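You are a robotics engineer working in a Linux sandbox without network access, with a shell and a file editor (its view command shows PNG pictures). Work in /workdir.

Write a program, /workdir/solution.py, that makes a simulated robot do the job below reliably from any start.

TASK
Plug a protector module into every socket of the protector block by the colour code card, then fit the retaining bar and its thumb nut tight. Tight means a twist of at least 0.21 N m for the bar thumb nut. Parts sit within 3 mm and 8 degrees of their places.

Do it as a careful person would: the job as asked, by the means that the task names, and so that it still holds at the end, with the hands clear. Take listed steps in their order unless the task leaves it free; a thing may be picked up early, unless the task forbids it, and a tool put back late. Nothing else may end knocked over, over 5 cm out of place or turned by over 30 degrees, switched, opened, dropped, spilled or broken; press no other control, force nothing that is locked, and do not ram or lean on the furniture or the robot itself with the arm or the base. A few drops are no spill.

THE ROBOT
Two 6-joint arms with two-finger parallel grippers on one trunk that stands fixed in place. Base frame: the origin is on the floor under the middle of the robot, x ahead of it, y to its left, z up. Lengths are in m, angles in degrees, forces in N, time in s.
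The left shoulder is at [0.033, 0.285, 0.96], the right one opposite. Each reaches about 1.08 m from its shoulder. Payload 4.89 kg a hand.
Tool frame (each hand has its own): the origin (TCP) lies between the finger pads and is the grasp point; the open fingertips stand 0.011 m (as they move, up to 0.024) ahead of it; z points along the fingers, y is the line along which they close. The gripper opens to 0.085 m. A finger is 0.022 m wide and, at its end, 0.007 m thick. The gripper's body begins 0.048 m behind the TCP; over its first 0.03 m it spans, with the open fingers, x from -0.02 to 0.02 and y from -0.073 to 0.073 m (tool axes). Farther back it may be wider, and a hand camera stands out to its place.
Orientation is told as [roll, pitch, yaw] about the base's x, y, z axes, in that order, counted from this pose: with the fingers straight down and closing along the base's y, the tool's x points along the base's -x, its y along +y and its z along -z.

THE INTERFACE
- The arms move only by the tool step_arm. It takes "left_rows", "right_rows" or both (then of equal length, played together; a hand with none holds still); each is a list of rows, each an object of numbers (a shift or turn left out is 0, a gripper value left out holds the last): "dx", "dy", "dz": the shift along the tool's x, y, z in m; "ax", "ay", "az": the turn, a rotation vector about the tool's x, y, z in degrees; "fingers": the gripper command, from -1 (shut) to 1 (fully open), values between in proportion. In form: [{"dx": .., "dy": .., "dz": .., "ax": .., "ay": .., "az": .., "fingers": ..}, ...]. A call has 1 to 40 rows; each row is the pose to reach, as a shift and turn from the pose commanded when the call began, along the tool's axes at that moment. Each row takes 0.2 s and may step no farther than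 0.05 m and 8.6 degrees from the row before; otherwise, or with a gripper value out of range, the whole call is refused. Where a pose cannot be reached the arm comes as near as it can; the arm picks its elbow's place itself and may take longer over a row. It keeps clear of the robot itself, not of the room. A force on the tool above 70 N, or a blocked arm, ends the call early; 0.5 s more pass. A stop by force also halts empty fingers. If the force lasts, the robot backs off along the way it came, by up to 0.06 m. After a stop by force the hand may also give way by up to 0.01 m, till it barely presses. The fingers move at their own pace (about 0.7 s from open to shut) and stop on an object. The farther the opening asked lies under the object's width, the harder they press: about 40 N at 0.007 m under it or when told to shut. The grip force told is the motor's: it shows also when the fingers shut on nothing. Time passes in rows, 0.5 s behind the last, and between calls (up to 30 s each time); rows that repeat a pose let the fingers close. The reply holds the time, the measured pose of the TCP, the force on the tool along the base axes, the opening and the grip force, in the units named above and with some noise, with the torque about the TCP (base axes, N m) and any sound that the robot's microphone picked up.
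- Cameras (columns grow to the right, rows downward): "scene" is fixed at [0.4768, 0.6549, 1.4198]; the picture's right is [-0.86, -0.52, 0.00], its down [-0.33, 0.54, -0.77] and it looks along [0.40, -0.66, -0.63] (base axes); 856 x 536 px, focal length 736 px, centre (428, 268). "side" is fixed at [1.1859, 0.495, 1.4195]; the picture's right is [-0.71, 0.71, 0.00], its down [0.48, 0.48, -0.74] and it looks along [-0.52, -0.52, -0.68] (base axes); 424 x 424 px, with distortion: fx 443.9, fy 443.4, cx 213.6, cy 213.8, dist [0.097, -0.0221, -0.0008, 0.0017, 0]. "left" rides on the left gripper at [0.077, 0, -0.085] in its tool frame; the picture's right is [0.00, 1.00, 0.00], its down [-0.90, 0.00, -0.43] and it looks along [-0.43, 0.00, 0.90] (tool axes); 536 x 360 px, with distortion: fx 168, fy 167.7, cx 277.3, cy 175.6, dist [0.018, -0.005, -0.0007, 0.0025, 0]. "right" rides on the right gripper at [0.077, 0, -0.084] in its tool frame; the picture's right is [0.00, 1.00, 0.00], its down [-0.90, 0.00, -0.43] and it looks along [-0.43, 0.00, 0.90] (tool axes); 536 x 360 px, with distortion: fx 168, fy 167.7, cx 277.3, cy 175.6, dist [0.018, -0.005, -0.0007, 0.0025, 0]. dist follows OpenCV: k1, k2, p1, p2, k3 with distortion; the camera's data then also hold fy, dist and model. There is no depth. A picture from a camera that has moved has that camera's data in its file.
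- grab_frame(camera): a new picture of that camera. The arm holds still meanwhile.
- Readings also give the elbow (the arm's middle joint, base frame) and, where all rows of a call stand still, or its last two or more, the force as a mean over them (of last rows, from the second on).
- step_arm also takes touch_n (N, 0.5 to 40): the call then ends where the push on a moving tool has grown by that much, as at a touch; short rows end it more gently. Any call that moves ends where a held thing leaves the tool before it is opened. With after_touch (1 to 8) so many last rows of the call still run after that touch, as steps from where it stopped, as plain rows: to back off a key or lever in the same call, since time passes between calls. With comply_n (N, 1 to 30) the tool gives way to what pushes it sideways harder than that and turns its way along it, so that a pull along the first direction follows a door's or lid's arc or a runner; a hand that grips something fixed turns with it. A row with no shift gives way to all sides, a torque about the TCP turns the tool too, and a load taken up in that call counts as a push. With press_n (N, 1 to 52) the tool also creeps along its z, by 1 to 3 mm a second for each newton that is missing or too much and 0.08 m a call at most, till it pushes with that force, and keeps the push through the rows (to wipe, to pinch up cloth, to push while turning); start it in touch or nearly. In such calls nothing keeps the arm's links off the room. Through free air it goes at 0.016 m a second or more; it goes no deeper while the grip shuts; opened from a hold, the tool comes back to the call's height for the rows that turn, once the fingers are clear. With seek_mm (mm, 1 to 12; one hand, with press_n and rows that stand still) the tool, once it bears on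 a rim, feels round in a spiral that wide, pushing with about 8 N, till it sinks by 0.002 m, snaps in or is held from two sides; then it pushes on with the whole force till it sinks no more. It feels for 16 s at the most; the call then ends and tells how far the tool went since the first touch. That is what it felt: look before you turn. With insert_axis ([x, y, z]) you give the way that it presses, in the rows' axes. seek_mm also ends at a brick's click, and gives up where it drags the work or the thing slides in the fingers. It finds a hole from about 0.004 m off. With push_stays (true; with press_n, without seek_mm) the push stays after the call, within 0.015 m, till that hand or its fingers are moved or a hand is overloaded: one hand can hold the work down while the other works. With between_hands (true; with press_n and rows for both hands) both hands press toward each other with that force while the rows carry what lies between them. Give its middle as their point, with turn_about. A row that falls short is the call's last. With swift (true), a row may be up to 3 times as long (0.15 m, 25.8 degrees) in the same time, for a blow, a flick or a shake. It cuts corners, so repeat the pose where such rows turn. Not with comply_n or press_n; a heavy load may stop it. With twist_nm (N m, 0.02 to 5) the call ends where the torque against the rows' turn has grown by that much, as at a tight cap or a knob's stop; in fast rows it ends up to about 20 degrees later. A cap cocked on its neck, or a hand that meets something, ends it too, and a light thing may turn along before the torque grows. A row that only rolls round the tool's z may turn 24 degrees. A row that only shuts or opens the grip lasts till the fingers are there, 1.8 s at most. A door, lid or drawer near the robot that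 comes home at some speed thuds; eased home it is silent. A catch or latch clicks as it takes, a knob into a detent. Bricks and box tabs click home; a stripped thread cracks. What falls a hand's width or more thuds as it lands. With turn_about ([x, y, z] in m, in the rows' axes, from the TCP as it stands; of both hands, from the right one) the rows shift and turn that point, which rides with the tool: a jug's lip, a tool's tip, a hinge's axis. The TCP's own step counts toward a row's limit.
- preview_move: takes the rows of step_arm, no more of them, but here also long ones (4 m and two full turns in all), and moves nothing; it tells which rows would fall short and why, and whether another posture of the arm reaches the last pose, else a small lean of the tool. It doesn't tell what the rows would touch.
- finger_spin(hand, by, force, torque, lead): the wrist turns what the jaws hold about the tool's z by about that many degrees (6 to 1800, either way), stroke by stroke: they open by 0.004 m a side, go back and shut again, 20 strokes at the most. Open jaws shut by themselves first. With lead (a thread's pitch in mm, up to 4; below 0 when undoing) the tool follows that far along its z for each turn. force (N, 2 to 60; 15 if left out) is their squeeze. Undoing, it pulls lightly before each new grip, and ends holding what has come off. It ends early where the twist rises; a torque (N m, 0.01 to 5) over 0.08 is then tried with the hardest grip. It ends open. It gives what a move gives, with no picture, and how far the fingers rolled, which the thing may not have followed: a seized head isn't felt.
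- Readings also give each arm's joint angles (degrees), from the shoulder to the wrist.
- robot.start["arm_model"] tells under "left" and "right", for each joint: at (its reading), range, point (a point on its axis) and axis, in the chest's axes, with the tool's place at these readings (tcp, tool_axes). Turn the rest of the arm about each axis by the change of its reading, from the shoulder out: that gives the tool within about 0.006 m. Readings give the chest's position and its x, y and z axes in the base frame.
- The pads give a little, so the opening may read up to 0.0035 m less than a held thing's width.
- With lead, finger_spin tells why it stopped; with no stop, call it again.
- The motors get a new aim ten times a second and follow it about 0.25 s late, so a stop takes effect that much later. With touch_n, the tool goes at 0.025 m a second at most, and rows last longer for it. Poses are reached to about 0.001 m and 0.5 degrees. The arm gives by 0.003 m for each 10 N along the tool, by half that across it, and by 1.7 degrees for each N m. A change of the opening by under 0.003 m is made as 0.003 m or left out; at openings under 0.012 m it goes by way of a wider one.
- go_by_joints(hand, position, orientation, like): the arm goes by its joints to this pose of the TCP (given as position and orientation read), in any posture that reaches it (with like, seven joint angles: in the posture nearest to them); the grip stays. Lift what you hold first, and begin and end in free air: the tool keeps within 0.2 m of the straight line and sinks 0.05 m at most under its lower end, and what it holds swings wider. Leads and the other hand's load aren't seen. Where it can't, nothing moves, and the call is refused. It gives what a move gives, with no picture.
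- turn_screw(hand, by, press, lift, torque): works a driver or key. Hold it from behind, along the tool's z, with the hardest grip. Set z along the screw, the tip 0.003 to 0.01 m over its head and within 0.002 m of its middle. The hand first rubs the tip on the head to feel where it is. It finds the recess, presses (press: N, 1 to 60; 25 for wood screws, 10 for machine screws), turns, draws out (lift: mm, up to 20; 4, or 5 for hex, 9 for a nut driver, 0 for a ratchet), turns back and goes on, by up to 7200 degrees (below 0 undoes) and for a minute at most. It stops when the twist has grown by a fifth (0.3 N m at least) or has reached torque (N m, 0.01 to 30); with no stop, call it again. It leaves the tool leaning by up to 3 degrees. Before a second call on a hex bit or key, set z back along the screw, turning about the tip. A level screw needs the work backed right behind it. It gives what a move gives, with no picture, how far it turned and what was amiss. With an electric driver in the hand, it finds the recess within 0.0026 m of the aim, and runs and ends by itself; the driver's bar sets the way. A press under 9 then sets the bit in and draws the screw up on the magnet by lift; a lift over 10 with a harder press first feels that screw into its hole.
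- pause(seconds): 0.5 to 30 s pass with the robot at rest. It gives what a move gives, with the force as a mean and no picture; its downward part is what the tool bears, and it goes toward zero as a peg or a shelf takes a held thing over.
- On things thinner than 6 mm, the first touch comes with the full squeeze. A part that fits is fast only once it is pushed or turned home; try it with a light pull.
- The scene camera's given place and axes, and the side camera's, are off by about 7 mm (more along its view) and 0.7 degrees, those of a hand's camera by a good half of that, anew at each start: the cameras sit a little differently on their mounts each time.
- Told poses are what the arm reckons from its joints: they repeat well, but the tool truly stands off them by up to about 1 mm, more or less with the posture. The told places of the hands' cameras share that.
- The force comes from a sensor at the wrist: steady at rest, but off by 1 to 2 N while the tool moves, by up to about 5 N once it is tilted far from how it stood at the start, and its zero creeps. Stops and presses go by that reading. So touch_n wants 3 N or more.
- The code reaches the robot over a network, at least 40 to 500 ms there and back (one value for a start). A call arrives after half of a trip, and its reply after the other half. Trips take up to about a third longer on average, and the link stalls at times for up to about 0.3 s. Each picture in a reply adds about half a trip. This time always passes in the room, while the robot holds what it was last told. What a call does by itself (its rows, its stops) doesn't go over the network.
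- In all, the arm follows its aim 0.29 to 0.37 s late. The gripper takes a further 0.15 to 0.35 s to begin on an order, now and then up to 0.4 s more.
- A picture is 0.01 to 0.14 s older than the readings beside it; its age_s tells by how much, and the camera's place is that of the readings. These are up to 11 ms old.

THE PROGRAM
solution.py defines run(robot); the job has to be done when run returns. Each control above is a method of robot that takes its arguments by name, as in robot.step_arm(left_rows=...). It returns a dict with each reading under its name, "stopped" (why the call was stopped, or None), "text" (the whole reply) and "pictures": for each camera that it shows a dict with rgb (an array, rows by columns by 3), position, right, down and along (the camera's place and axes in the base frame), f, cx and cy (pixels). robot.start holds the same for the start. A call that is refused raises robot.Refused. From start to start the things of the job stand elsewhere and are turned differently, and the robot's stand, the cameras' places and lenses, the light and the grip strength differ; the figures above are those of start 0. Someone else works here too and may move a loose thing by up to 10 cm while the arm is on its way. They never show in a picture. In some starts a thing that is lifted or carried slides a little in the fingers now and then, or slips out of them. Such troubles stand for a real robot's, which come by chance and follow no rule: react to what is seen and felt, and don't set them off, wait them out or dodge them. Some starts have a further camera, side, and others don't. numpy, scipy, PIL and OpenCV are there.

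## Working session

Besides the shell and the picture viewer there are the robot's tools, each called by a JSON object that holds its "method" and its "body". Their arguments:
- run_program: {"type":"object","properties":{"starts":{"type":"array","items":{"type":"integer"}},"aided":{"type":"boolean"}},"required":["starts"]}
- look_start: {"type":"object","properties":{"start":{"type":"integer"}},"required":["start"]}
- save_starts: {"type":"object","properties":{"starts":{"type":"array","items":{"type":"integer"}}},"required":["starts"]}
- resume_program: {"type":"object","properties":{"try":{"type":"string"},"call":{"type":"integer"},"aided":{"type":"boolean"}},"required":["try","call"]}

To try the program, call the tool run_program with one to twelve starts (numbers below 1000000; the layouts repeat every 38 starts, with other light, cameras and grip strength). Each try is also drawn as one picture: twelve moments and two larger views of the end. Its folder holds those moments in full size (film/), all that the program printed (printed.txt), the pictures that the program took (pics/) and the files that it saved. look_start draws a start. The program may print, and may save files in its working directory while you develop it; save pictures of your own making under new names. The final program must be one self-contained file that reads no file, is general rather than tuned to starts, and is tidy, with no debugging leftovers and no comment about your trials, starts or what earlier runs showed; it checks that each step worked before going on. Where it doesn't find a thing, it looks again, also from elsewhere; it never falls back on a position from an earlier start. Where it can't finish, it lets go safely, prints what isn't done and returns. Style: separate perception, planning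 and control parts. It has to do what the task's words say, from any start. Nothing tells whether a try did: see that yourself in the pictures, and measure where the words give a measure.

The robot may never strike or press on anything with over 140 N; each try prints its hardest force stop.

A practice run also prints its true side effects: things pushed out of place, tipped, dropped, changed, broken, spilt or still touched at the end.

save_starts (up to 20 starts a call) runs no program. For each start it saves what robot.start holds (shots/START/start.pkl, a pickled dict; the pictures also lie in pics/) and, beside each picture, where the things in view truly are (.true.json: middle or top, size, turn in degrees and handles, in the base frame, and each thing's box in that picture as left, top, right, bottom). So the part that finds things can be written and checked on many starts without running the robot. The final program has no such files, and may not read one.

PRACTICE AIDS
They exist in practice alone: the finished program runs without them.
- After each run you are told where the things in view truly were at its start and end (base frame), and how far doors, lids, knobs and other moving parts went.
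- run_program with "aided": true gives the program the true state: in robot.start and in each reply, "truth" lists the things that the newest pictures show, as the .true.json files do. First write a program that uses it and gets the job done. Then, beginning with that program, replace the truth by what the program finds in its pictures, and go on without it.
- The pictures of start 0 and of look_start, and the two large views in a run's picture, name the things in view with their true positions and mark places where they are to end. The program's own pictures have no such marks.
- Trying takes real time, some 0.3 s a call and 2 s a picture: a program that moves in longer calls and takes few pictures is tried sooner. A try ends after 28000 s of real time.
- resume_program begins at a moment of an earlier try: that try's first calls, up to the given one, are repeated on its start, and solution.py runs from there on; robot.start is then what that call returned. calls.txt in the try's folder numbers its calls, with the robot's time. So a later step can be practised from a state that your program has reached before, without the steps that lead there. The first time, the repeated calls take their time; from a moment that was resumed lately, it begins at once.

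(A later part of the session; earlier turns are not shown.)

```bash
cd /workdir && cat src/10_*.py src/15_*.py src/20_*.py
```

```text
"""Fill a protector block by its colour code card, then fit the retaining bar and thumb nut.

The file has five parts: geometry and the dimensions of the parts, perception (pictures to
poses), planning (poses to grasps and paths), control (paths to robot calls) and the job.
Lengths are in metres and angles in degrees; a pose is a 4 x 4 matrix in the base frame.
"""
import copy
import functools
import heapq
import itertools
from collections import Counter
from dataclasses import dataclass, field, replace

import cv2
import numpy as np
from numpy.linalg import inv, norm
from scipy.ndimage import gaussian_filter, maximum_filter, maximum_filter1d
from scipy.optimize import least_squares
from scipy.spatial.distance import cdist
from scipy.spatial.transform import Rotation

MM = 0.001
X, Y, UP = np.eye(3)
HANDS = ("left", "right")
OTHER = {"left": "right", "right": "left"}


class Trouble(Exception):
    """A step did not work out."""


# ======================================================================================
# Geometry
# ======================================================================================

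def shift(x=0.0, y=0.0, z=0.0):
    pose = np.eye(4)
    pose[:3, 3] = x, y, z
    return pose


def turn(axis, degrees):
    i, j = {"x": (1, 2), "y": (2, 0), "z": (0, 1)}[axis]
    cos, sin = np.cos(np.radians(degrees)), np.sin(np.radians(degrees))
    pose = np.eye(4)
    pose[i, i], pose[i, j], pose[j, i], pose[j, j] = cos, -sin, sin, cos
    return pose


def motion(vector):
    """The pose for a shift and a rotation vector (in radians)."""
    pose = shift(*vector[:3])
    pose[:3, :3] = cv2.Rodrigues(np.array(vector[3:6], float))[0]
    return pose


def motion_of(pose):
    return np.r_[pose[:3, 3], Rotation.from_matrix(pose[:3, :3]).as_rotvec()]


def level(x, y, z, yaw):
    return shift(x, y, z) @ turn("z", yaw)


def yaw_of(pose):
    return np.degrees(np.arctan2(pose[1, 0], pose[0, 0]))


def raised(pose, height, up=UP):
    return shift(*height * up) @ pose


def unit(vector):
    return np.asarray(vector) / norm(vector)


def frame(y, z):
    """The turn that has these directions as its y and z axes."""
    pose = np.eye(4)
    pose[:3, :3] = np.c_[np.cross(unit(y), unit(z)), unit(y), unit(z)]
    return pose


def apply(pose, points):
    return np.asarray(points, float) @ pose[:3, :3].T + pose[:3, 3]


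def distance(a, b):
    return norm(a[:3, 3] - b[:3, 3])


def angle(a, b):
    return np.degrees(norm(motion_of(inv(a) @ b)[3:]))


def between(a, b, share):
    return a @ motion(share * motion_of(inv(a) @ b))


class Boxes:
    """A solid, as a union of oriented boxes."""

    SIGNS = np.array(list(itertools.product((-1, 1), repeat=3)), float)

    def __init__(self, poses=(), halves=()):
        self.poses = np.array(poses, float).reshape(-1, 4, 4)
        self.halves = np.array(halves, float).reshape(-1, 3)

    def __add__(self, other):
        return union([self, other])

    def at(self, pose):
        return Boxes(pose @ self.poses, self.halves)

    def grown(self, margin):
        return Boxes(self.poses, self.halves + margin)

    def corners(self):
        local = self.SIGNS * self.halves[:, None]
        return local @ self.poses[:, :3, :3].transpose(0, 2, 1) + self.poses[:, None, :3, 3]

    def bottom(self):
        return self.corners()[..., 2].min()

    def contains(self, points):
        inside = np.zeros(len(points), bool)
        for pose, half in zip(self.poses, self.halves):
            inside |= (np.abs(apply(inv(pose), points)) < half).all(1)
        return inside

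    def hit(self, origin, rays):
        """How far along each ray the solid begins; infinity where the ray misses it."""
        rays = np.asarray(rays, np.float32)
        flat = rays.reshape(-1, 3).T
        nearest = np.full(flat.shape[1], np.inf, np.float32)
        for pose, half in zip(self.poses.astype(np.float32), self.halves):
            start = (origin - pose[:3, 3]) @ pose[:3, :3]
            slope = 1 / (pose[:3, :3].T @ flat + np.float32(1e-9))
            low = np.float32(-half - start)[:, None] * slope
            high = np.float32(half - start)[:, None] * slope
            enter, leave = np.minimum(low, high).max(0), np.maximum(low, high).min(0)
            np.minimum(nearest, enter, out=nearest, where=(enter < leave) & (leave > 0))
        return nearest.reshape(rays.shape[:-1])

    def gap(self, other, limit=0.03):
        """The gap to another solid, up to a limit, by separating axes; negative in overlap."""
        offsets = other.poses[None, :, :3, 3] - self.poses[:, None, :3, 3]
        extents = [(np.abs(s.poses[:, :3, :3]) @ s.halves[..., None])[..., 0]
                   for s in (self, other)]
        i, j = np.nonzero((np.abs(offsets) < extents[0][:, None] + extents[1] + limit).all(2))
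        if not len(i):
            return limit
        faces = np.concatenate([self.poses[i, :3, :3], other.poses[j, :3, :3]], 2)
        normals = faces.transpose(0, 2, 1)
        crossed = np.cross(normals[:, :3, None], normals[:, None, 3:]).reshape(-1, 9, 3)
        lengths = norm(crossed, axis=2, keepdims=True)
        crossed = np.where(lengths > 1e-3, crossed / (lengths + 1e-12), normals[:, :1])
        axes = np.concatenate([normals, crossed], 1)
        spans = np.abs(axes @ faces) @ np.c_[self.halves[i], other.halves[j]][..., None]
        return min(limit, (np.abs(axes @ offsets[i, j, :, None]) - spans).max(1).min())


def box(x, y, z):
    """A box from its extents in mm; each is a (low, high) pair, or a size about zero."""
    ends = np.array([e if isinstance(e, tuple) else (-e / 2, e / 2) for e in (x, y, z)]) * MM
    return Boxes(shift(*ends.mean(1)), np.abs(ends[:, 1] - ends[:, 0]) / 2)


def drum(diameter, z):
    """A twelve-sided prism about the z axis, in mm."""
    slab = box(diameter, diameter * np.tan(np.pi / 12), z)
    return union(slab.at(turn("z", yaw)) for yaw in range(0, 180, 30))


def union(solids):
    solids = [Boxes(), *solids]
    return Boxes(np.concatenate([solid.poses for solid in solids]),
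                 np.concatenate([solid.halves for solid in solids]))


def pair(solid):
    return solid + solid.at(turn("z", 180))


# ---- The parts, each in its own frame ----

BENCH_HEIGHT = 0.74  # nominal; measured again together with the block
LOW_CLUTTER = 62 * MM  # how high small things may stand on the part of the bench that was seen
TALL_CLUTTER = 110 * MM  # the same for the rest of it

# Block: the origin is the middle of its top face, x runs along the rows of sockets.
BLOCK_HEIGHT = 24 * MM
BLOCK_FACE = (214 * MM, 106 * MM)
SOCKETS = [shift((column - 2.5) * 34 * MM, row * 19 * MM)
           for row in (1, -1) for column in range(6)]
POSTS = [shift(x * MM) for x in (-116, 0, 116)]
BLOCK_POSTS = union((box(11, 11, (-20, 21)) + box(5, 5, (21, top))).at(post)
                    for post, top in zip(POSTS, (32, 36, 32)))
BLOCK = box(250, 120, (-24, -20)) + box(214, 106, (-20, 0)) + BLOCK_POSTS

# Card: the origin is on the bench under the middle of its leaning face.
CARD_FACE = shift(z=51 * MM) @ turn("x", 55)
CARD_SIZE = (220 * MM, 120 * MM)
CARD = box(220, 120, (-3, 0)).at(CARD_FACE) + box(220, (0, 36), (0, 48))

# Module: the origin is between the pins, under the body; z points to the handle.
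MODULE_CASE = box(20, 16, (0, 20)) + box(18, 7, (20, 38))
MODULE_PINS = pair(box((3.4, 5.6), 4, (-9, 0)))
MODULE = MODULE_CASE + MODULE_PINS
ON_FACE = shift(z=8 * MM) @ turn("x", -90) @ shift(z=-16 * MM)
ON_EDGE = raised(ON_FACE, 2 * MM) @ turn("z", 90)

# Holder: the origin is the middle of its top face.
HOLDER_HEIGHT = 20 * MM
HOLDER = box(170, 124, (-20, 0))
POCKETS = [shift((column - 1.5) * 42 * MM, row * 42 * MM, -6 * MM)
           for row in (1, 0, -1) for column in range(4)]

# Bar: the origin is the middle of its underside. It waits on a wooden rest.
BAR = box(250, 28, (0, 6))
BAR_TOP = shift(z=6 * MM)
REST_HEIGHT = 10 * MM
REST = pair(box((68, 86), 40, (-10, 4))) + box(150, 14, (-10, 0))

# Thumb nut: the origin is the middle of its foot.
NUT = drum(14, (0, 14)) + drum(26.6, (14, 25))
NUT_TOP = shift(z=25 * MM)

# The tool frame when the fingers point straight down.
DOWN = turn("y", 180)
FULLY_OPEN = 0.085


def fingertip(opening):
    """How far the fingertips stand ahead of the TCP; they swing on a parallel linkage."""
    return 0.05715 * np.sqrt(1 - (opening / 0.1143 - 0.096) ** 2) - 0.0328


@functools.lru_cache
def finger_solid(opening):
    inner, tip = opening / 2 / MM, fingertip(opening) / MM
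    return pair(box(22, (inner, inner + 7.5), (tip - 38, tip))
                + box(22, (inner, inner + 13.3), (tip - 38, tip - 5.7)))


@functools.lru_cache
def palm_solid(opening):
    inner, tip = opening / 2 / MM, fingertip(opening) / MM
    knuckle = box(28, (inner, inner + 31), (tip - 52, tip - 33))
    link = box(39, (-7, 32), (-4, 60)).at(
        shift(0, 13 * MM, -79 * MM) @ turn("x", -np.degrees(np.arcsin(opening / 0.1143 - 0.096))))
    crank = box(22, (20, 70), (-88, -47))
    return pair(knuckle + link + crank) + box(76, 86, (-150, -72))


@functools.lru_cache
def hand_solid(opening):
    """The whole hand; all but the fingers is made larger, to keep it well clear."""
    camera = box((40, 106), 36, (-128, -75))
    wrist = box((-62, -30), 40, (-135, -72)) + box(86, 86, (-300, -150))
    return finger_solid(opening) + (palm_solid(opening) + camera + wrist).grown(3 * MM)


# ======================================================================================
# Perception
# ======================================================================================

def blur(image, sigma):
    across, down = np.ones(2) * sigma
    return cv2.GaussianBlur(image, (0, 0), across, sigmaY=down)


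def sample(image, pixels):
    pixels = np.asarray(pixels, np.float32)
    return cv2.remap(image, pixels[..., 0], pixels[..., 1], cv2.INTER_CUBIC,
                     borderMode=cv2.BORDER_REPLICATE)


def balanced(rgb):
    """Takes the colour cast out, judged by the bright and nearly grey pixels."""
    colours = rgb[::4, ::4].reshape(-1, 3)
    pale = (colours.min(1) > np.maximum(0.7 * colours.max(1), 70)) & (colours.max(1) < 250)
    if pale.sum() < 100:
        return rgb
    return rgb / np.median(colours[pale] / colours[pale].mean(1, keepdims=True), 0)


class Picture:
    """A camera picture. For a hand camera, its pose is the tool's pose times the mount."""

    def __init__(self, data, hand=None, tool=None, opening=None, mounts=None):
        self.hand, self.tool, self.opening, self.mounts = hand, tool, opening, mounts
        self.load = Boxes()  # what the hand holds in front of the camera
        self.told = np.eye(4)
        self.told[:3] = np.array([data[k] for k in ("right", "down", "along", "position")]).T
        self.focal = np.array([data["f"], data.get("fy", data["f"])], float)
        self.centre = np.array([data["cx"], data["cy"]], float)
        self.lens = np.array(data.get("dist", np.zeros(5)), float)
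        self.rgb = balanced(np.asarray(data["rgb"])[..., :3].astype(np.float32))
        self.light = blur((self.rgb / 255) ** 2, 0.7)
        self.tone = np.log(self.rgb.mean(2) + 12)
        self.size = np.array(self.tone.shape[::-1])

    @property
    def pose(self):
        return self.told if self.hand is None else self.tool @ self.mounts[self.hand]

    @property
    def eye(self):
        return self.pose[:3, 3]

    def project(self, points):
        local = apply(inv(self.pose), points)
        depth = np.maximum(local[..., 2], 1e-4)
        x, y = np.clip(local[..., 0] / depth, -2, 2), np.clip(local[..., 1] / depth, -1.5, 1.5)
        k1, k2, p1, p2, k3 = self.lens
        r = x * x + y * y
        gain = 1 + r * (k1 + r * (k2 + r * k3))
        bent = np.stack([x * gain + 2 * p1 * x * y + p2 * (r + 2 * x * x),
                         y * gain + 2 * p2 * x * y + p1 * (r + 2 * y * y)], -1)
        return bent * self.focal + self.centre

    def rays(self, pixels):
        pixels = np.asarray(pixels, float)
        bent = ((pixels - self.centre) / self.focal).reshape(-1, 1, 2)
        flat = cv2.undistortPoints(bent, np.eye(3), self.lens).reshape(pixels.shape)
        return np.concatenate([flat, np.ones_like(flat[..., :1])], -1) @ self.pose[:3, :3].T

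    def on_level(self, pixels, height):
        """Where the pixels' rays meet a level plane."""
        rays = self.rays(pixels)
        return self.eye + rays * (height - self.eye[2]) / np.minimum(rays[..., 2:], -1e-3)

    def own(self, margin=2 * MM):
        """The camera's own hand and its load, with a margin round the fingers."""
        if self.hand is None or margin is None:
            return Boxes()
        hand = finger_solid(self.opening).grown(margin) + palm_solid(self.opening).grown(2 * MM)
        return hand.at(self.tool) + self.load

    def shows(self, points, screens=Boxes(), margin=2 * MM):
        """Which points are in the frame, not behind the screens and a margin off the own hand."""
        pixels, screens = self.project(points), screens + self.own(margin)
        inside = ((pixels > 2) & (pixels < self.size - 3)).all(-1)
        return inside & (screens.hit(self.eye, np.asarray(points) - self.eye) > 0.995)

    def flattened(self, plane, size, step, screens=Boxes(), image=None):
        """The picture drawn on a plane (x to the right, y up), and where that is seen."""
        columns, rows = round(size[0] / step), round(size[1] / step)
        x, y = np.meshgrid(np.arange(columns) - (columns - 1) / 2,
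                           (rows - 1) / 2 - np.arange(rows))
        points = apply(plane, np.stack([x, y, 0 * x], -1) * step)
        seen = self.shows(points[1::3, 1::3], screens).astype(np.float32)
        seen = cv2.resize(seen, (columns, rows)) > 0.9
        return sample(self.tone if image is None else image, self.project(points)), seen


class Drawing:
    """A flat pattern, drawn in mm about its middle in the layout of Picture.flattened."""

    FINE = 4

    def __init__(self, size, step, background=0.0):
        self.shape = (round(size[0] / step), round(size[1] / step))
        self.scale = self.FINE * MM / step
        self.canvas = np.full((self.shape[1] * self.FINE, self.shape[0] * self.FINE),
                              background, np.float32)

    def fill(self, x, y, width, height, ink):
        """Fills a rectangle with a number or with a picture."""
        middle = np.array(self.canvas.shape[::-1]) / 2 + np.array([x, -y]) * self.scale
        half = np.array([width, height]) * self.scale / 2
        (left, top), (right, bottom) = np.round([middle - half, middle + half]).astype(int)
        if isinstance(ink, np.ndarray):
            ink = cv2.resize(ink, (right - left, bottom - top), interpolation=cv2.INTER_AREA)
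        self.canvas[top:bottom, left:right] = ink

    def image(self):
        return cv2.resize(self.canvas, self.shape, interpolation=cv2.INTER_AREA)


def lettering(text):
    """The text in bold sans-serif strokes, cropped to its ink."""
    sheet = np.zeros((120, 70 * len(text) + 40), np.uint8)
    left = 20
    for letter in text:
        glyph = np.zeros((120, 120), np.uint8)
        cv2.putText(glyph, letter, (20, 90), cv2.FONT_HERSHEY_SIMPLEX, 2, 255, 8)
        inked = np.flatnonzero(glyph.any(0))
        glyph = glyph[:, inked[0]:inked[-1] + 1] if len(inked) else glyph[:, :12]
        snug = 3 if letter in "AVT" else 0
        sheet[:, left - snug:left - snug + glyph.shape[1]] |= glyph
        left += glyph.shape[1] + 7 - 2 * snug
    x, y, width, height = cv2.boundingRect(sheet)
    return sheet[y:y + height, x:x + width].astype(np.float32) / 255


def disc():
    return cv2.circle(np.zeros((101, 101), np.float32), (50, 50), 50, 1.0, -1)


def detail(image, seen, fine, coarse):
    """A band-pass of the seen part of an image; zero elsewhere."""
    weight = np.ones(image.shape, np.float32) * seen
    sharp, smooth = (blur(image * weight, s) / (blur(weight, s) + 1e-4) for s in (fine, coarse))
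    return (sharp - smooth) * weight


def best_match(image, pattern):
    """The best correlation, and the pattern's offset (right, up) there from the middle."""
    scores = cv2.matchTemplate(image, pattern, cv2.TM_CCORR)
    energy = cv2.matchTemplate(image * image, np.ones_like(pattern), cv2.TM_CCORR)
    scores /= np.sqrt(np.maximum(energy, 0.2 * energy.mean()) * np.sum(pattern ** 2) + 1e-12)
    _, score, _, (column, row) = cv2.minMaxLoc(scores)
    offset = np.array([column, row]) - (np.array(scores.shape[::-1]) - 1) / 2
    for axis, line in enumerate((scores[row, max(column - 1, 0):column + 2],
                                 scores[max(row - 1, 0):row + 2, column])):
        if len(line) == 3:
            offset[axis] += (line[2] - line[0]) / (2 * (2 * line[1] - line[0] - line[2]) + 1e-9)
    return score, offset * (1, -1)


def texture(image, seen=True, faint=0.04):
    """Dark-and-light detail and edge directions, each levelled so that lighting hardly counts."""
    smooth = blur(image, 0.8)
    slope_y, slope_x = np.gradient(detail(smooth, seen, 0.3, 3))
    power = slope_x ** 2 + slope_y ** 2 + (faint / 2) ** 2
    layers = [np.tanh(detail(image, seen, 0.8, 4) / (3 * faint)),
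              (slope_x ** 2 - slope_y ** 2) / power, 2 * slope_x * slope_y / power]
    return np.dstack([layer * seen for layer in layers]).astype(np.float32)


def search(view, pattern, yaws, count=1):
    """Finds a pattern in a texture; the best (score, offset in pixels, turn) at distinct spots."""
    middle, scores = (np.array(pattern.shape[::-1]) - 1) / 2, []
    for yaw in yaws:
        warp = cv2.getRotationMatrix2D(tuple(middle), float(yaw), 1)
        half = np.ceil(np.abs(warp[:, :2]) @ middle).astype(int)
        warp[:, 2] += half - middle
        turned = texture(cv2.warpAffine(pattern, warp, 2 * half + 1,
                                        borderMode=cv2.BORDER_REPLICATE), faint=0.1)
        padded = np.pad(view, ((half[1],) * 2, (half[0],) * 2, (0, 0)))
        scores.append(cv2.matchTemplate(padded, turned, cv2.TM_CCORR) / np.sum(turned ** 2))
    best, turns, found = np.max(scores, 0), np.argmax(scores, 0), []
    for _ in range(count):
        _, score, _, spot = cv2.minMaxLoc(best)
        offset = (spot - (np.array(best.shape[::-1]) - 1) / 2) * (1, -1)
        found.append((score, offset, yaws[turns[spot[::-1]]]))
        cv2.circle(best, spot, 8, -1, -1)
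    return found


def find_flat(pictures, pattern, around, span, yaws, step, count=1, screens=Boxes()):
    """The best (score, pose) of a flat pattern within a span of the plane about a pose."""
    flats = [picture.flattened(around, np.ones(2) * span, step, screens) for picture in pictures]
    cover = np.maximum(sum(seen for _, seen in flats), 1).astype(np.float32)
    view = sum(texture(*flat) for flat in flats) / cover[..., None]
    return [(score, around @ level(*offset * step, 0, yaw))
            for score, offset, yaw in search(view, pattern(step), yaws, count)]
```

```bash
cd /workdir && cat src/21_*.py src/22_*.py src/23_*.py src/24_*.py
```

```text
# ---- Fitting the outline of a model to the edges in pictures ----

# Weights of red, green and blue under which a surface stands out from its surroundings.
HUES = {"black": (-0.33, -0.33, -0.33), "blue": (-1.0, 0.0, 0.8), "red": (0.8, -0.5, -0.5),
        "green": (-0.9, 1.2, -0.5), "brass": (0.5, 0.35, -1.0), "any": (0.0, 0.0, 0.0)}


def edge(start, end, outward, hue, spacing=2.5):
    """Rows of (point, direction, outward side, hue) along a straight edge, given in mm."""
    start, end = np.array(start, float), np.array(end, float)
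    count = max(1, round(norm(end - start) / spacing))
    points = start + (end - start) * (np.arange(count)[:, None] + 0.7) / (count + 0.4)
    rest = [(end - start) / norm(end - start), outward, HUES[hue]]
    return np.concatenate([points[:, None] * MM, np.tile(rest, (count, 1, 1))], 1)


def polygon(corners, hue, spacing=2.5):
    """The edges of a level polygon, whose corners run anticlockwise."""
    corners = np.c_[corners, np.zeros(len(corners))]
    return np.concatenate([edge(a, b, np.cross(b - a, (0, 0, 1)) / norm(b - a), hue, spacing)
                           for a, b in zip(corners, np.roll(corners, -1, 0))])


def rectangle(width, height, hue, spacing=2.5):
    return polygon(np.array([(-1, -1), (1, -1), (1, 1), (-1, 1)]) * (width, height) / 2,
                   hue, spacing)


def circle(diameter, hue, count=12):
    around = np.linspace(0, 2 * np.pi, count, endpoint=False)
    radius = diameter / 2 / np.cos(np.pi / count)
    return polygon(radius * np.c_[np.cos(around), np.sin(around)], hue, diameter)


def placed(edges, *poses):
    """The edges once at each of the poses."""
    return np.concatenate([np.concatenate([apply(pose, edges[:, :1]),
                                           edges[:, 1:3] @ pose[:3, :3].T, edges[:, 3:]], 1)
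                           for pose in poses])


@functools.cache
def creases(solid):
    """Points along the edges of a solid's boxes, with the normals of both adjoining faces."""
    rows = []
    for pose, half in zip(solid.poses, solid.halves):
        for along, first, second in itertools.product(range(3), (-1, 1), (-1, 1)):
            run, a, b = np.roll(np.eye(3), -along, 0) * [[1], [first], [second]]
            line = edge((a + b - run) * half / MM, (a + b + run) * half / MM, a, "any")
            rows.append(placed(line, pose))
            rows[-1][:, 3] = pose[:3, :3] @ b
    return np.concatenate(rows)


def silhouette(solid, pose, eye, hue, whole=None):
    """The edges that bound a solid (or that part of a whole) as seen from a point."""
    eye, rows = apply(inv(pose), eye), creases(solid)
    facing = np.einsum("nk,nfk->nf", eye - rows[:, 0], rows[:, 2:])
    rows = rows[facing.prod(1) < 0]
    outward = np.cross(rows[:, 1], rows[:, 0] - eye)
    side = np.sign(np.sum(outward * rows[:, 2:].sum(1), 1))
    rows[:, 2], rows[:, 3] = outward * (side / norm(outward, axis=1))[:, None], HUES[hue]
    free = np.isinf((whole or solid).hit(eye, rows[:, 0] + 0.6 * MM * rows[:, 2] - eye))
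    return placed(rows[free], pose)


class Probe:
    """What a picture shows on short lines across the visible ones of some edges."""

    STEP = 0.5  # pixels between samples

    def __init__(self, picture, edges, reach, screens=Boxes(), margin=1.5 * MM):
        edges = edges[picture.shows(edges[:, 0] + 0.3 * MM * edges[:, 2], screens, margin)]
        self.picture, self.points, self.count = picture, edges[:, 0], len(edges)
        if not self.count:
            return
        self.pixels = picture.project(self.points)
        along, outward = (picture.project(self.points + 0.1 * MM * edges[:, k]) - self.pixels
                          for k in (1, 2))
        across = along[:, ::-1] * (1, -1) / (norm(along, axis=1, keepdims=True) + 1e-12)
        self.normals = across * np.sign(np.sum(across * outward, 1, keepdims=True))
        near = norm(self.points - picture.eye, axis=1).min()
        self.middle = int((2 * reach * picture.focal[0] / near + 5) / self.STEP)
        offsets = np.arange(-self.middle, self.middle + 1)[:, None] * self.STEP
        colours = sample(picture.light, self.pixels[:, None] + offsets * self.normals[:, None])
        slopes = -np.gradient(colours, self.STEP, axis=1)
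        self.slope = np.where(edges[:, 3].any(1, keepdims=True),
                              np.einsum("ntc,nc->nt", slopes, edges[:, 3]),
                              np.abs(slopes).mean(2))
        bright = np.maximum(maximum_filter1d(colours.max(2), 11), 1e-3)
        faint = 0.05 * bright + 0.008 * np.sqrt(bright)
        self.strength = self.slope / np.hypot(maximum_filter1d(np.abs(self.slope), 11), faint)
        self.strength = maximum_filter1d(np.maximum(self.strength, 0) ** 2, 3)

    def shifts(self, points):
        """How far other places of the points lie along the lines, in pixels."""
        return np.sum((self.picture.project(points) - self.pixels) * self.normals, -1)

    def support(self, shifts):
        """How much of an edge, from 0 to 1, each line shows at a shift."""
        index = np.clip(np.rint(shifts / self.STEP).astype(int) + self.middle, 0, 2 * self.middle)
        return self.strength[np.arange(self.count), index]

    def peaks(self, shifts):
        """The shifts of the nearest edges, and the trust in them."""
        lines, index = np.arange(self.count), np.arange(1, 2 * self.middle)
        before, at, after = self.slope[:, :-2], self.slope[:, 1:-1], self.slope[:, 2:]
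        away = (index - self.middle) * self.STEP - np.reshape(shifts, (-1, 1))
        trust = self.strength[:, 1:-1] * (at >= before) * (at > after) * np.exp(-away ** 2 / 5)
        best = trust.argmax(1)
        before, at, after = before[lines, best], at[lines, best], after[lines, best]
        fine = np.clip((after - before) / (2 * (2 * at - before - after) + 1e-9), -0.5, 0.5)
        return (best + 1 + fine - self.middle) * self.STEP, trust[lines, best]


@dataclass(order=True)
class Fit:
    """A fitted pose, the share of its outline that is borne out, and the count of points seen."""
    score: float
    pose: np.ndarray = field(compare=False)
    count: int = 0


def slack(reach, degrees, plane):
    """Freedom to shift in a plane and to turn about its z axis, as small motions."""
    moves = [shift(x=reach), shift(y=reach), turn("z", degrees)][:3 if degrees else 2]
    return [(plane, motion_of(move)) for move in moves]


def level_slack(pose, reach, degrees):
    return slack(reach, degrees, shift(*pose[:3, 3]))


def fit(pictures, outline, pose, freedom, screens=Boxes(), margin=1.5 * MM):
    """Moves a pose within its freedom till outline(pose, picture) lies on the pictures' edges."""
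    def moved(amounts):
        steps = [plane @ motion(amount * vector) @ inv(plane)
                 for amount, (plane, vector) in zip(amounts, freedom)]
        return functools.reduce(np.matmul, steps)

    amounts, units = np.zeros(len(freedom)), np.eye(len(freedom))
    reach = sum(norm(vector[:3]) / 2 + 0.04 * norm(vector[3:]) for _, vector in freedom)
    for coarse in (True, True, False):
        guess = moved(amounts) @ pose
        probes = [Probe(p, outline(guess, p), reach * coarse, screens, margin) for p in pictures]
        probes = [probe for probe in probes if probe.count]
        if sum(probe.count for probe in probes) < 6:
            return Fit(0.0, pose)
        rates = [np.array([probe.shifts(apply(moved(one / 20), probe.points)) * 20
                           for one in units]) for probe in probes]
        step = np.zeros(len(freedom))
        if coarse:
            counts = np.clip(np.ceil(np.quantile(np.abs(np.hstack(rates)), 0.9, axis=1)), 1, 14)
            counts[3:] = 0
            grid = np.array(list(itertools.product(
                *(np.arange(-n, n + 1) / max(n, 1) for n in counts))))
            scores = np.hstack([probe.support((grid - amounts) @ rate)
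                                for probe, rate in zip(probes, rates)])
            step = grid[np.argmax(scores.mean(1) - 0.02 * np.sum(grid ** 2, 1))] - amounts
        peaks, trust = np.hstack([probe.peaks(step @ rate) for probe, rate in zip(probes, rates)])
        rate = np.hstack(rates)
        for _ in range(4):
            weighted = rate * trust / (0.25 + (peaks - step @ rate) ** 2)
            step = np.linalg.solve(weighted @ rate.T + 4 * units, weighted @ peaks - 4 * amounts)
        amounts += step
    support = np.hstack([probe.support(step @ rate) for probe, rate in zip(probes, rates)])
    return Fit(support.mean(), moved(amounts) @ pose, len(support))


# ---- Flat patterns to search for, and reading what is printed ----

SERVICES = ("VOICE", "DATA", "ALARM", "SPARE")
COLOURS = ("black", "blue", "red", "green")
SWATCHES = [(x, y) for x in (-90.5, 19) for y in (17, -10.5)]  # on the card's face, in mm


def label_places(socket):
    """Where a socket's number and service word are printed, in mm."""
    x, y = socket[:2, 3] / MM
    return ((x, 47.3), (x, 36.1)) if y > 0 else ((x, -35.8), (x, -47.0))


def draw_socket(drawing, x, y):
    drawing.fill(x, y, 23.8, 17.8, -0.35)
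    drawing.fill(x, y, 22.6, 16.6, -0.05)
    for slot in (-4.5, 4.5):
        drawing.fill(x + slot, y, 3.2, 7, -1.0)


def block_pattern(step):
    drawing = Drawing((0.23, 0.122), step, -1.0)
    drawing.fill(0, 0, *np.divide(BLOCK_FACE, MM), 0.0)
    for number, socket in enumerate(SOCKETS, 1):
        figure, word = label_places(socket)
        draw_socket(drawing, *socket[:2, 3] / MM)
        drawing.fill(*figure, 6.6 * len(str(number)), 9, -lettering(str(number)))
        drawing.fill(*word, 29.6, 7, -0.35)
    return drawing.image()


def find_block(picture, around, span, yaws=range(-90, 90, 4), step=2.5 * MM):
    """The block's best pose within a level square about a pose, and how well it matches."""
    rough = find_flat([picture], block_pattern, around, span, yaws, step)[0][1]
    finer = [flip + k for flip in (0, 180) for k in range(-2, 3)]
    return find_flat([picture], block_pattern, rough, 0.3, finer, 1.25 * MM)[0]


def socket_marks(picture, block, slack):
    """Pairs of an empty socket's place on the block and its pixel."""
    step, size = 0.25 * MM, np.array([28, 22]) * MM
    drawing = Drawing(size, step)
    draw_socket(drawing, 0, 0)
    marks = []
    for socket in SOCKETS:
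        place = block @ socket
        tone, seen = picture.flattened(place, size + 2 * slack, step, BLOCK_POSTS.at(block))
        rim = round(slack / step) + 16
        if seen[rim:-rim, rim:-rim].mean() < 0.97:
            continue
        pixel = norm(place[:3, 3] - picture.eye) / picture.focal[0] / step
        score, offset = best_match(detail(tone, seen, 1.5, 10),
                                   detail(blur(drawing.image(), pixel), True, 1.5, 10))
        if score > 0.6:
            marks.append((socket[:3, 3], picture.project(apply(place, [*offset * step, 0]))))
    return marks


def card_pattern(step):
    drawing = Drawing(CARD_SIZE, step)
    drawing.fill(0, 43.7, 200, 11, -lettering("PROTECTOR COLOUR CODE"))
    for x, y in SWATCHES:
        drawing.fill(x, y, 27, 22, -1.0)
        drawing.fill(x + 51.5, y, 65, 14, -0.35)
    for y in (-35, -46.5):
        drawing.fill(-8, y, 190, 6, -0.2)
    return drawing.image()


def holder_pattern(step):
    drawing = Drawing((0.186, 0.14), step, -0.08)
    drawing.fill(0, 0, 170, 124, 0.0)
    for pocket in POCKETS:
        drawing.fill(*pocket[:2, 3] / MM, 22, 18, -0.6)
    return drawing.image()


def bar_pattern(step):
    drawing = Drawing((0.266, 0.044), step)
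    drawing.fill(0, 0, 250, 28, -0.18)
    for post in POSTS:
        drawing.fill(post[0, 3] / MM, 0, 8, 8, -0.18 - disc())
    return drawing.image()


def read_service(pictures, place, width, screens=Boxes()):
    """Which service word of that width (in mm) is printed at a pose; None if it is unclear."""
    step, size = width * MM / 100, np.array([1.04, 0.34]) * width * MM
    drawings = {}
    for word, height in itertools.product(SERVICES, (0.19, 0.225, 0.26)):
        drawings[word, height] = Drawing(size, step)
        drawings[word, height].fill(0, 0, width, height * width, -lettering(word))
    votes = []
    for picture in pictures:
        tone, seen = picture.flattened(place, size + 0.1 * width * MM, step, screens)
        pixel = norm(place[:3, 3] - picture.eye) / picture.focal[0] / step
        if seen.mean() > 0.97:
            view = strokes(tone, seen)
            scores = [best_match(view, strokes(blur(drawing.image(), pixel)))[0]
                      for drawing in drawings.values()]
            votes.append(np.reshape(scores, (len(SERVICES), -1)).max(1))
    if not votes:
        return None
    scores = np.average(votes, axis=0, weights=np.max(votes, 1) ** 4 + 1e-6)
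    return SERVICES[scores.argmax()] if scores.max() - np.sort(scores)[-2] > 0.1 else None


def strokes(image, seen=True):
    """The fine, upright detail by which printed words differ."""
    fine = detail(image, seen, 1.5, 7)
    return fine - blur(fine, (9, 0.1))


def colour_at(pictures, points, screens=Boxes()):
    """The name of the colour that the pictures show at some points; None if they are hidden."""
    colours = np.concatenate([sample(p.rgb, p.project(points)[None])[0][p.shows(points, screens)]
                              for p in pictures])
    if not len(colours):
        return None
    red, green, blue = np.median(colours / (colours.max(1, keepdims=True) + 12), 0)
    if max(red, green, blue) - min(red, green, blue) < 0.2:
        return "black"
    if red > green > blue + 0.45 * (red - blue):
        return "brass"
    return ("red", "green", "blue")[np.argmax([red, green, blue])]


def dark_spots(pictures, around, span, screens):
    """Places in a level square where most pictures show something small and dark or coloured."""
    step, inks = 2 * MM, []
    for picture in pictures:
        flat, seen = picture.flattened(around, (span, span), step, screens, picture.rgb + 12)
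        ground = cv2.morphologyEx(blur(flat, 0.8), cv2.MORPH_CLOSE, np.ones((17, 17)))
        inks.append(np.ma.array((1 - flat / ground).max(2), mask=~seen))
    ink = blur(np.ma.median(np.ma.array(inks), 0).filled(0), 2.5)
    rows, columns = np.nonzero((ink > 0.28) & (ink == cv2.dilate(ink, np.ones((11, 11)))))
    middle = (len(ink) - 1) / 2
    return [apply(around, [(column - middle) * step, (middle - row) * step, 0])
            for row, column in zip(rows, columns)]


# ---- The hand cameras' mounts, as measured on the fingers and the block ----

def finger_outline(tool, picture):
    """The edges of the hand's own fingers that its camera sees best."""
    inner, tip = picture.opening / 2 / MM, fingertip(picture.opening) / MM
    edges = np.concatenate([
        edge((8.8, inner + 1, tip), (8.8, inner + 7, tip), (1, 0, 1), "black", 1),
        edge((6, inner, tip), (-6, inner, tip), (0, -1, 0), "black", 4),
        edge((-11, inner, tip - 34), (-11, inner, tip - 8), (0, -1, 0), "black"),
        edge((11, inner + 1.5, tip - 37.5), (11, inner + 6.5, tip - 37.5), (0, 0, 1), "black", 1),
        edge((8, inner + 13.2, tip - 28), (8, inner + 13.2, tip - 11), (0, 1, 0), "black")])
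    return placed(edges, tool, tool @ np.diag([1, -1, 1, 1]))


def mount_from_fingers(pictures, told):
    """Shifts a hand's camera mount, from the told one, till the fingers show where they are."""
    hand, mounts = pictures[0].hand, pictures[0].mounts
    mounts[hand] = told
    riding = [copy.copy(picture) for picture in pictures]
    for picture in riding:
        picture.tool = np.eye(4)
    freedom = [(told, np.r_[reach * MM, 0, 0, 0]) for reach in np.diag([10, 10, 4])]
    fingers = max(fit(riding, finger_outline, shift(*told[:3, 2] * depth * MM), freedom,
                      margin=None) for depth in range(-21, 22, 7))
    if fingers.score > 0.4:
        mounts[hand] = inv(fingers.pose) @ told


def calibrate(pictures, told, block):
    """Fits one hand's camera mount and the block's pose to the fingers and sockets it shows.

    The mount is updated in place. Gives the block's pose and the pictures that bear it out.
    """
    hand, mounts = pictures[0].hand, pictures[0].mounts
    guesses = [find_flat([p], block_pattern, block, 0.3, range(-4, 5), 1.25 * MM)[0][1]
               for p in pictures]
    marks = [socket_marks(p, guess, 2.5 * MM) for p, guess in zip(pictures, guesses)]
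    views = [(p, *map(np.array, zip(*m))) for p, m in zip(pictures, marks) if len(m) >= 3]
    probes = [Probe(p, finger_outline(p.tool, p), 0, margin=None) for p in pictures]
    fingers = [(probe, *probe.peaks(0)) for probe in probes]
    spread = np.array([0.005, 0.005, 0.01, 0.008, 0.008, 0.008, 0.05, 0.05, 0.003, 5])

    def socket_misses(values):
        mounts[hand] = told @ motion(values[:6])
        pose = block @ level(*values[6:])
        return [p.project(apply(pose, points)) - pixels for p, points, pixels in views]

    def misses(values):
        return np.concatenate(
            [miss.ravel() / 0.6 for miss in socket_misses(values)] + [values / spread]
            + [(probe.shifts(probe.points) - peak) * trust / 0.3 for probe, peak, trust in fingers])

    start = np.r_[motion_of(inv(told) @ mounts[hand]), np.zeros(4)]
    values = least_squares(misses, start, x_scale=spread, loss="soft_l1").x
    sound = [view[0] for view, miss in zip(views, socket_misses(values))
             if np.median(norm(miss, axis=1)) < 1.2]
    return block @ level(*values[6:]), sound


# ---- Finding a small thing in any attitude, from the space that its colour fills ----

SECTORS = {"red": (0, 22), "brass": (44, 16), "green": (125, 40), "blue": (220, 30)}  # of hue


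def tint(picture, colour):
    """How much each pixel looks like that colour, from 0 to 1."""
    hue, saturation, value = cv2.split(cv2.cvtColor(blur(picture.rgb, 0.6), cv2.COLOR_RGB2HSV))
    vivid = np.clip((saturation * value / (value + 12) - 0.22) / 0.15, 0, 1)
    if colour == "black":
        return (1 - vivid) * np.clip((0.65 - value / np.quantile(value, 0.8)) / 0.15, 0, 1)
    middle, half = SECTORS[colour]
    return vivid * (np.abs((hue - middle + 180) % 360 - 180) < half)


@functools.cache
def attitudes():
    """Turns that are spread evenly over all ways for a thing with two like sides to lie."""
    tips = np.degrees(np.arccos(np.linspace(1, -1, 160)))
    return np.array([turn("z", 137.5 * k) @ turn("y", tip) @ turn("z", spin)
                     for k, tip in enumerate(tips) for spin in range(0, 180, 20)])


class Volume:
    """A grid over a square of the bench; high where an unknown thing of some colour may be."""

    HEIGHT = 0.09

    def __init__(self, pictures, colour, around, span, step, known, alike):
        counts = np.ceil(np.array([span, span, self.HEIGHT]) / step).astype(int)
        self.origin, self.step = apply(around, (-span / 2, -span / 2, 0)), step
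        points = self.origin + step * np.moveaxis(np.indices(counts), 0, -1).reshape(-1, 3)
        votes = [self.votes(picture, colour, points, known, alike) for picture in pictures]
        taken = known.grown(-MM).contains(points)
        self.grid = np.where(taken, -1.5, np.mean(votes, 0)).reshape(counts)

    @staticmethod
    def votes(picture, colour, points, known, alike):
        """Speaks for points that show the colour, less so in front of known things alike."""
        rays = picture.rays(np.moveaxis(np.indices(picture.size)[:, ::2, ::2], 0, -1))
        hidden = (known + picture.own()).hit(picture.eye, rays)
        worth = np.where(np.isinf(alike.grown(MM).hit(picture.eye, rays)), 1.0, 0.4)
        pixels = np.rint(picture.project(points)).astype(int)
        inside = ((pixels >= 0) & (pixels < picture.size)).all(1)
        column, row = (pixels * inside[:, None]).T
        seen = inside & (apply(inv(picture.pose), points)[:, 2] < hidden[column // 2, row // 2])
        shown = tint(picture, colour)[row, column]
        return np.where(seen, shown * worth[column // 2, row // 2] - 1.5 * (1 - shown), 0.0)

    def spots(self):
        """The middles of the filled lumps."""
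        smooth = gaussian_filter(np.maximum(self.grid, 0), 6 * MM / self.step)
        peaks = (smooth == maximum_filter(smooth, round(24 * MM / self.step))) & (smooth > 0.22)
        return self.origin + self.step * np.argwhere(peaks)

    def poses(self, solid, spot, count):
        """The distinct poses in which a solid best fills the lump about a spot, and no more."""
        inner, outer = (creases(solid.grown(margin * MM))[:, 0] for margin in (-1.5, 2))
        inner, outer, middle = inner[::len(inner) // 50], outer[::len(outer) // 50], inner.mean(0)
        rim = round(0.04 / self.step)
        grid = np.pad(self.grid, rim, constant_values=-1.5)
        spill = np.maximum(grid, -0.5)

        def index(vectors):
            return np.rint(vectors / self.step).astype(int) @ grid.strides // grid.itemsize

        places = spot + np.array(list(itertools.product(range(-4, 5), repeat=3))) * self.step
        starts, found = index(places - self.origin + rim * self.step)[:, None], []
        for attitude in attitudes() @ shift(*-middle):
            scores = (grid.flat[starts + index(apply(attitude, inner))].mean(1)
                      - spill.flat[starts + index(apply(attitude, outer))].mean(1))
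            found.append(Fit(scores.max(), shift(*places[scores.argmax()]) @ attitude))
        distinct = []
        for pose in (candidate.pose for candidate in sorted(found, reverse=True)[:300]):
            if len(distinct) < count and all(
                    cdist(apply(pose, inner), apply(other, inner)).min(1).max() > 7 * MM
                    for other in distinct):
                distinct.append(pose)
        return distinct
```

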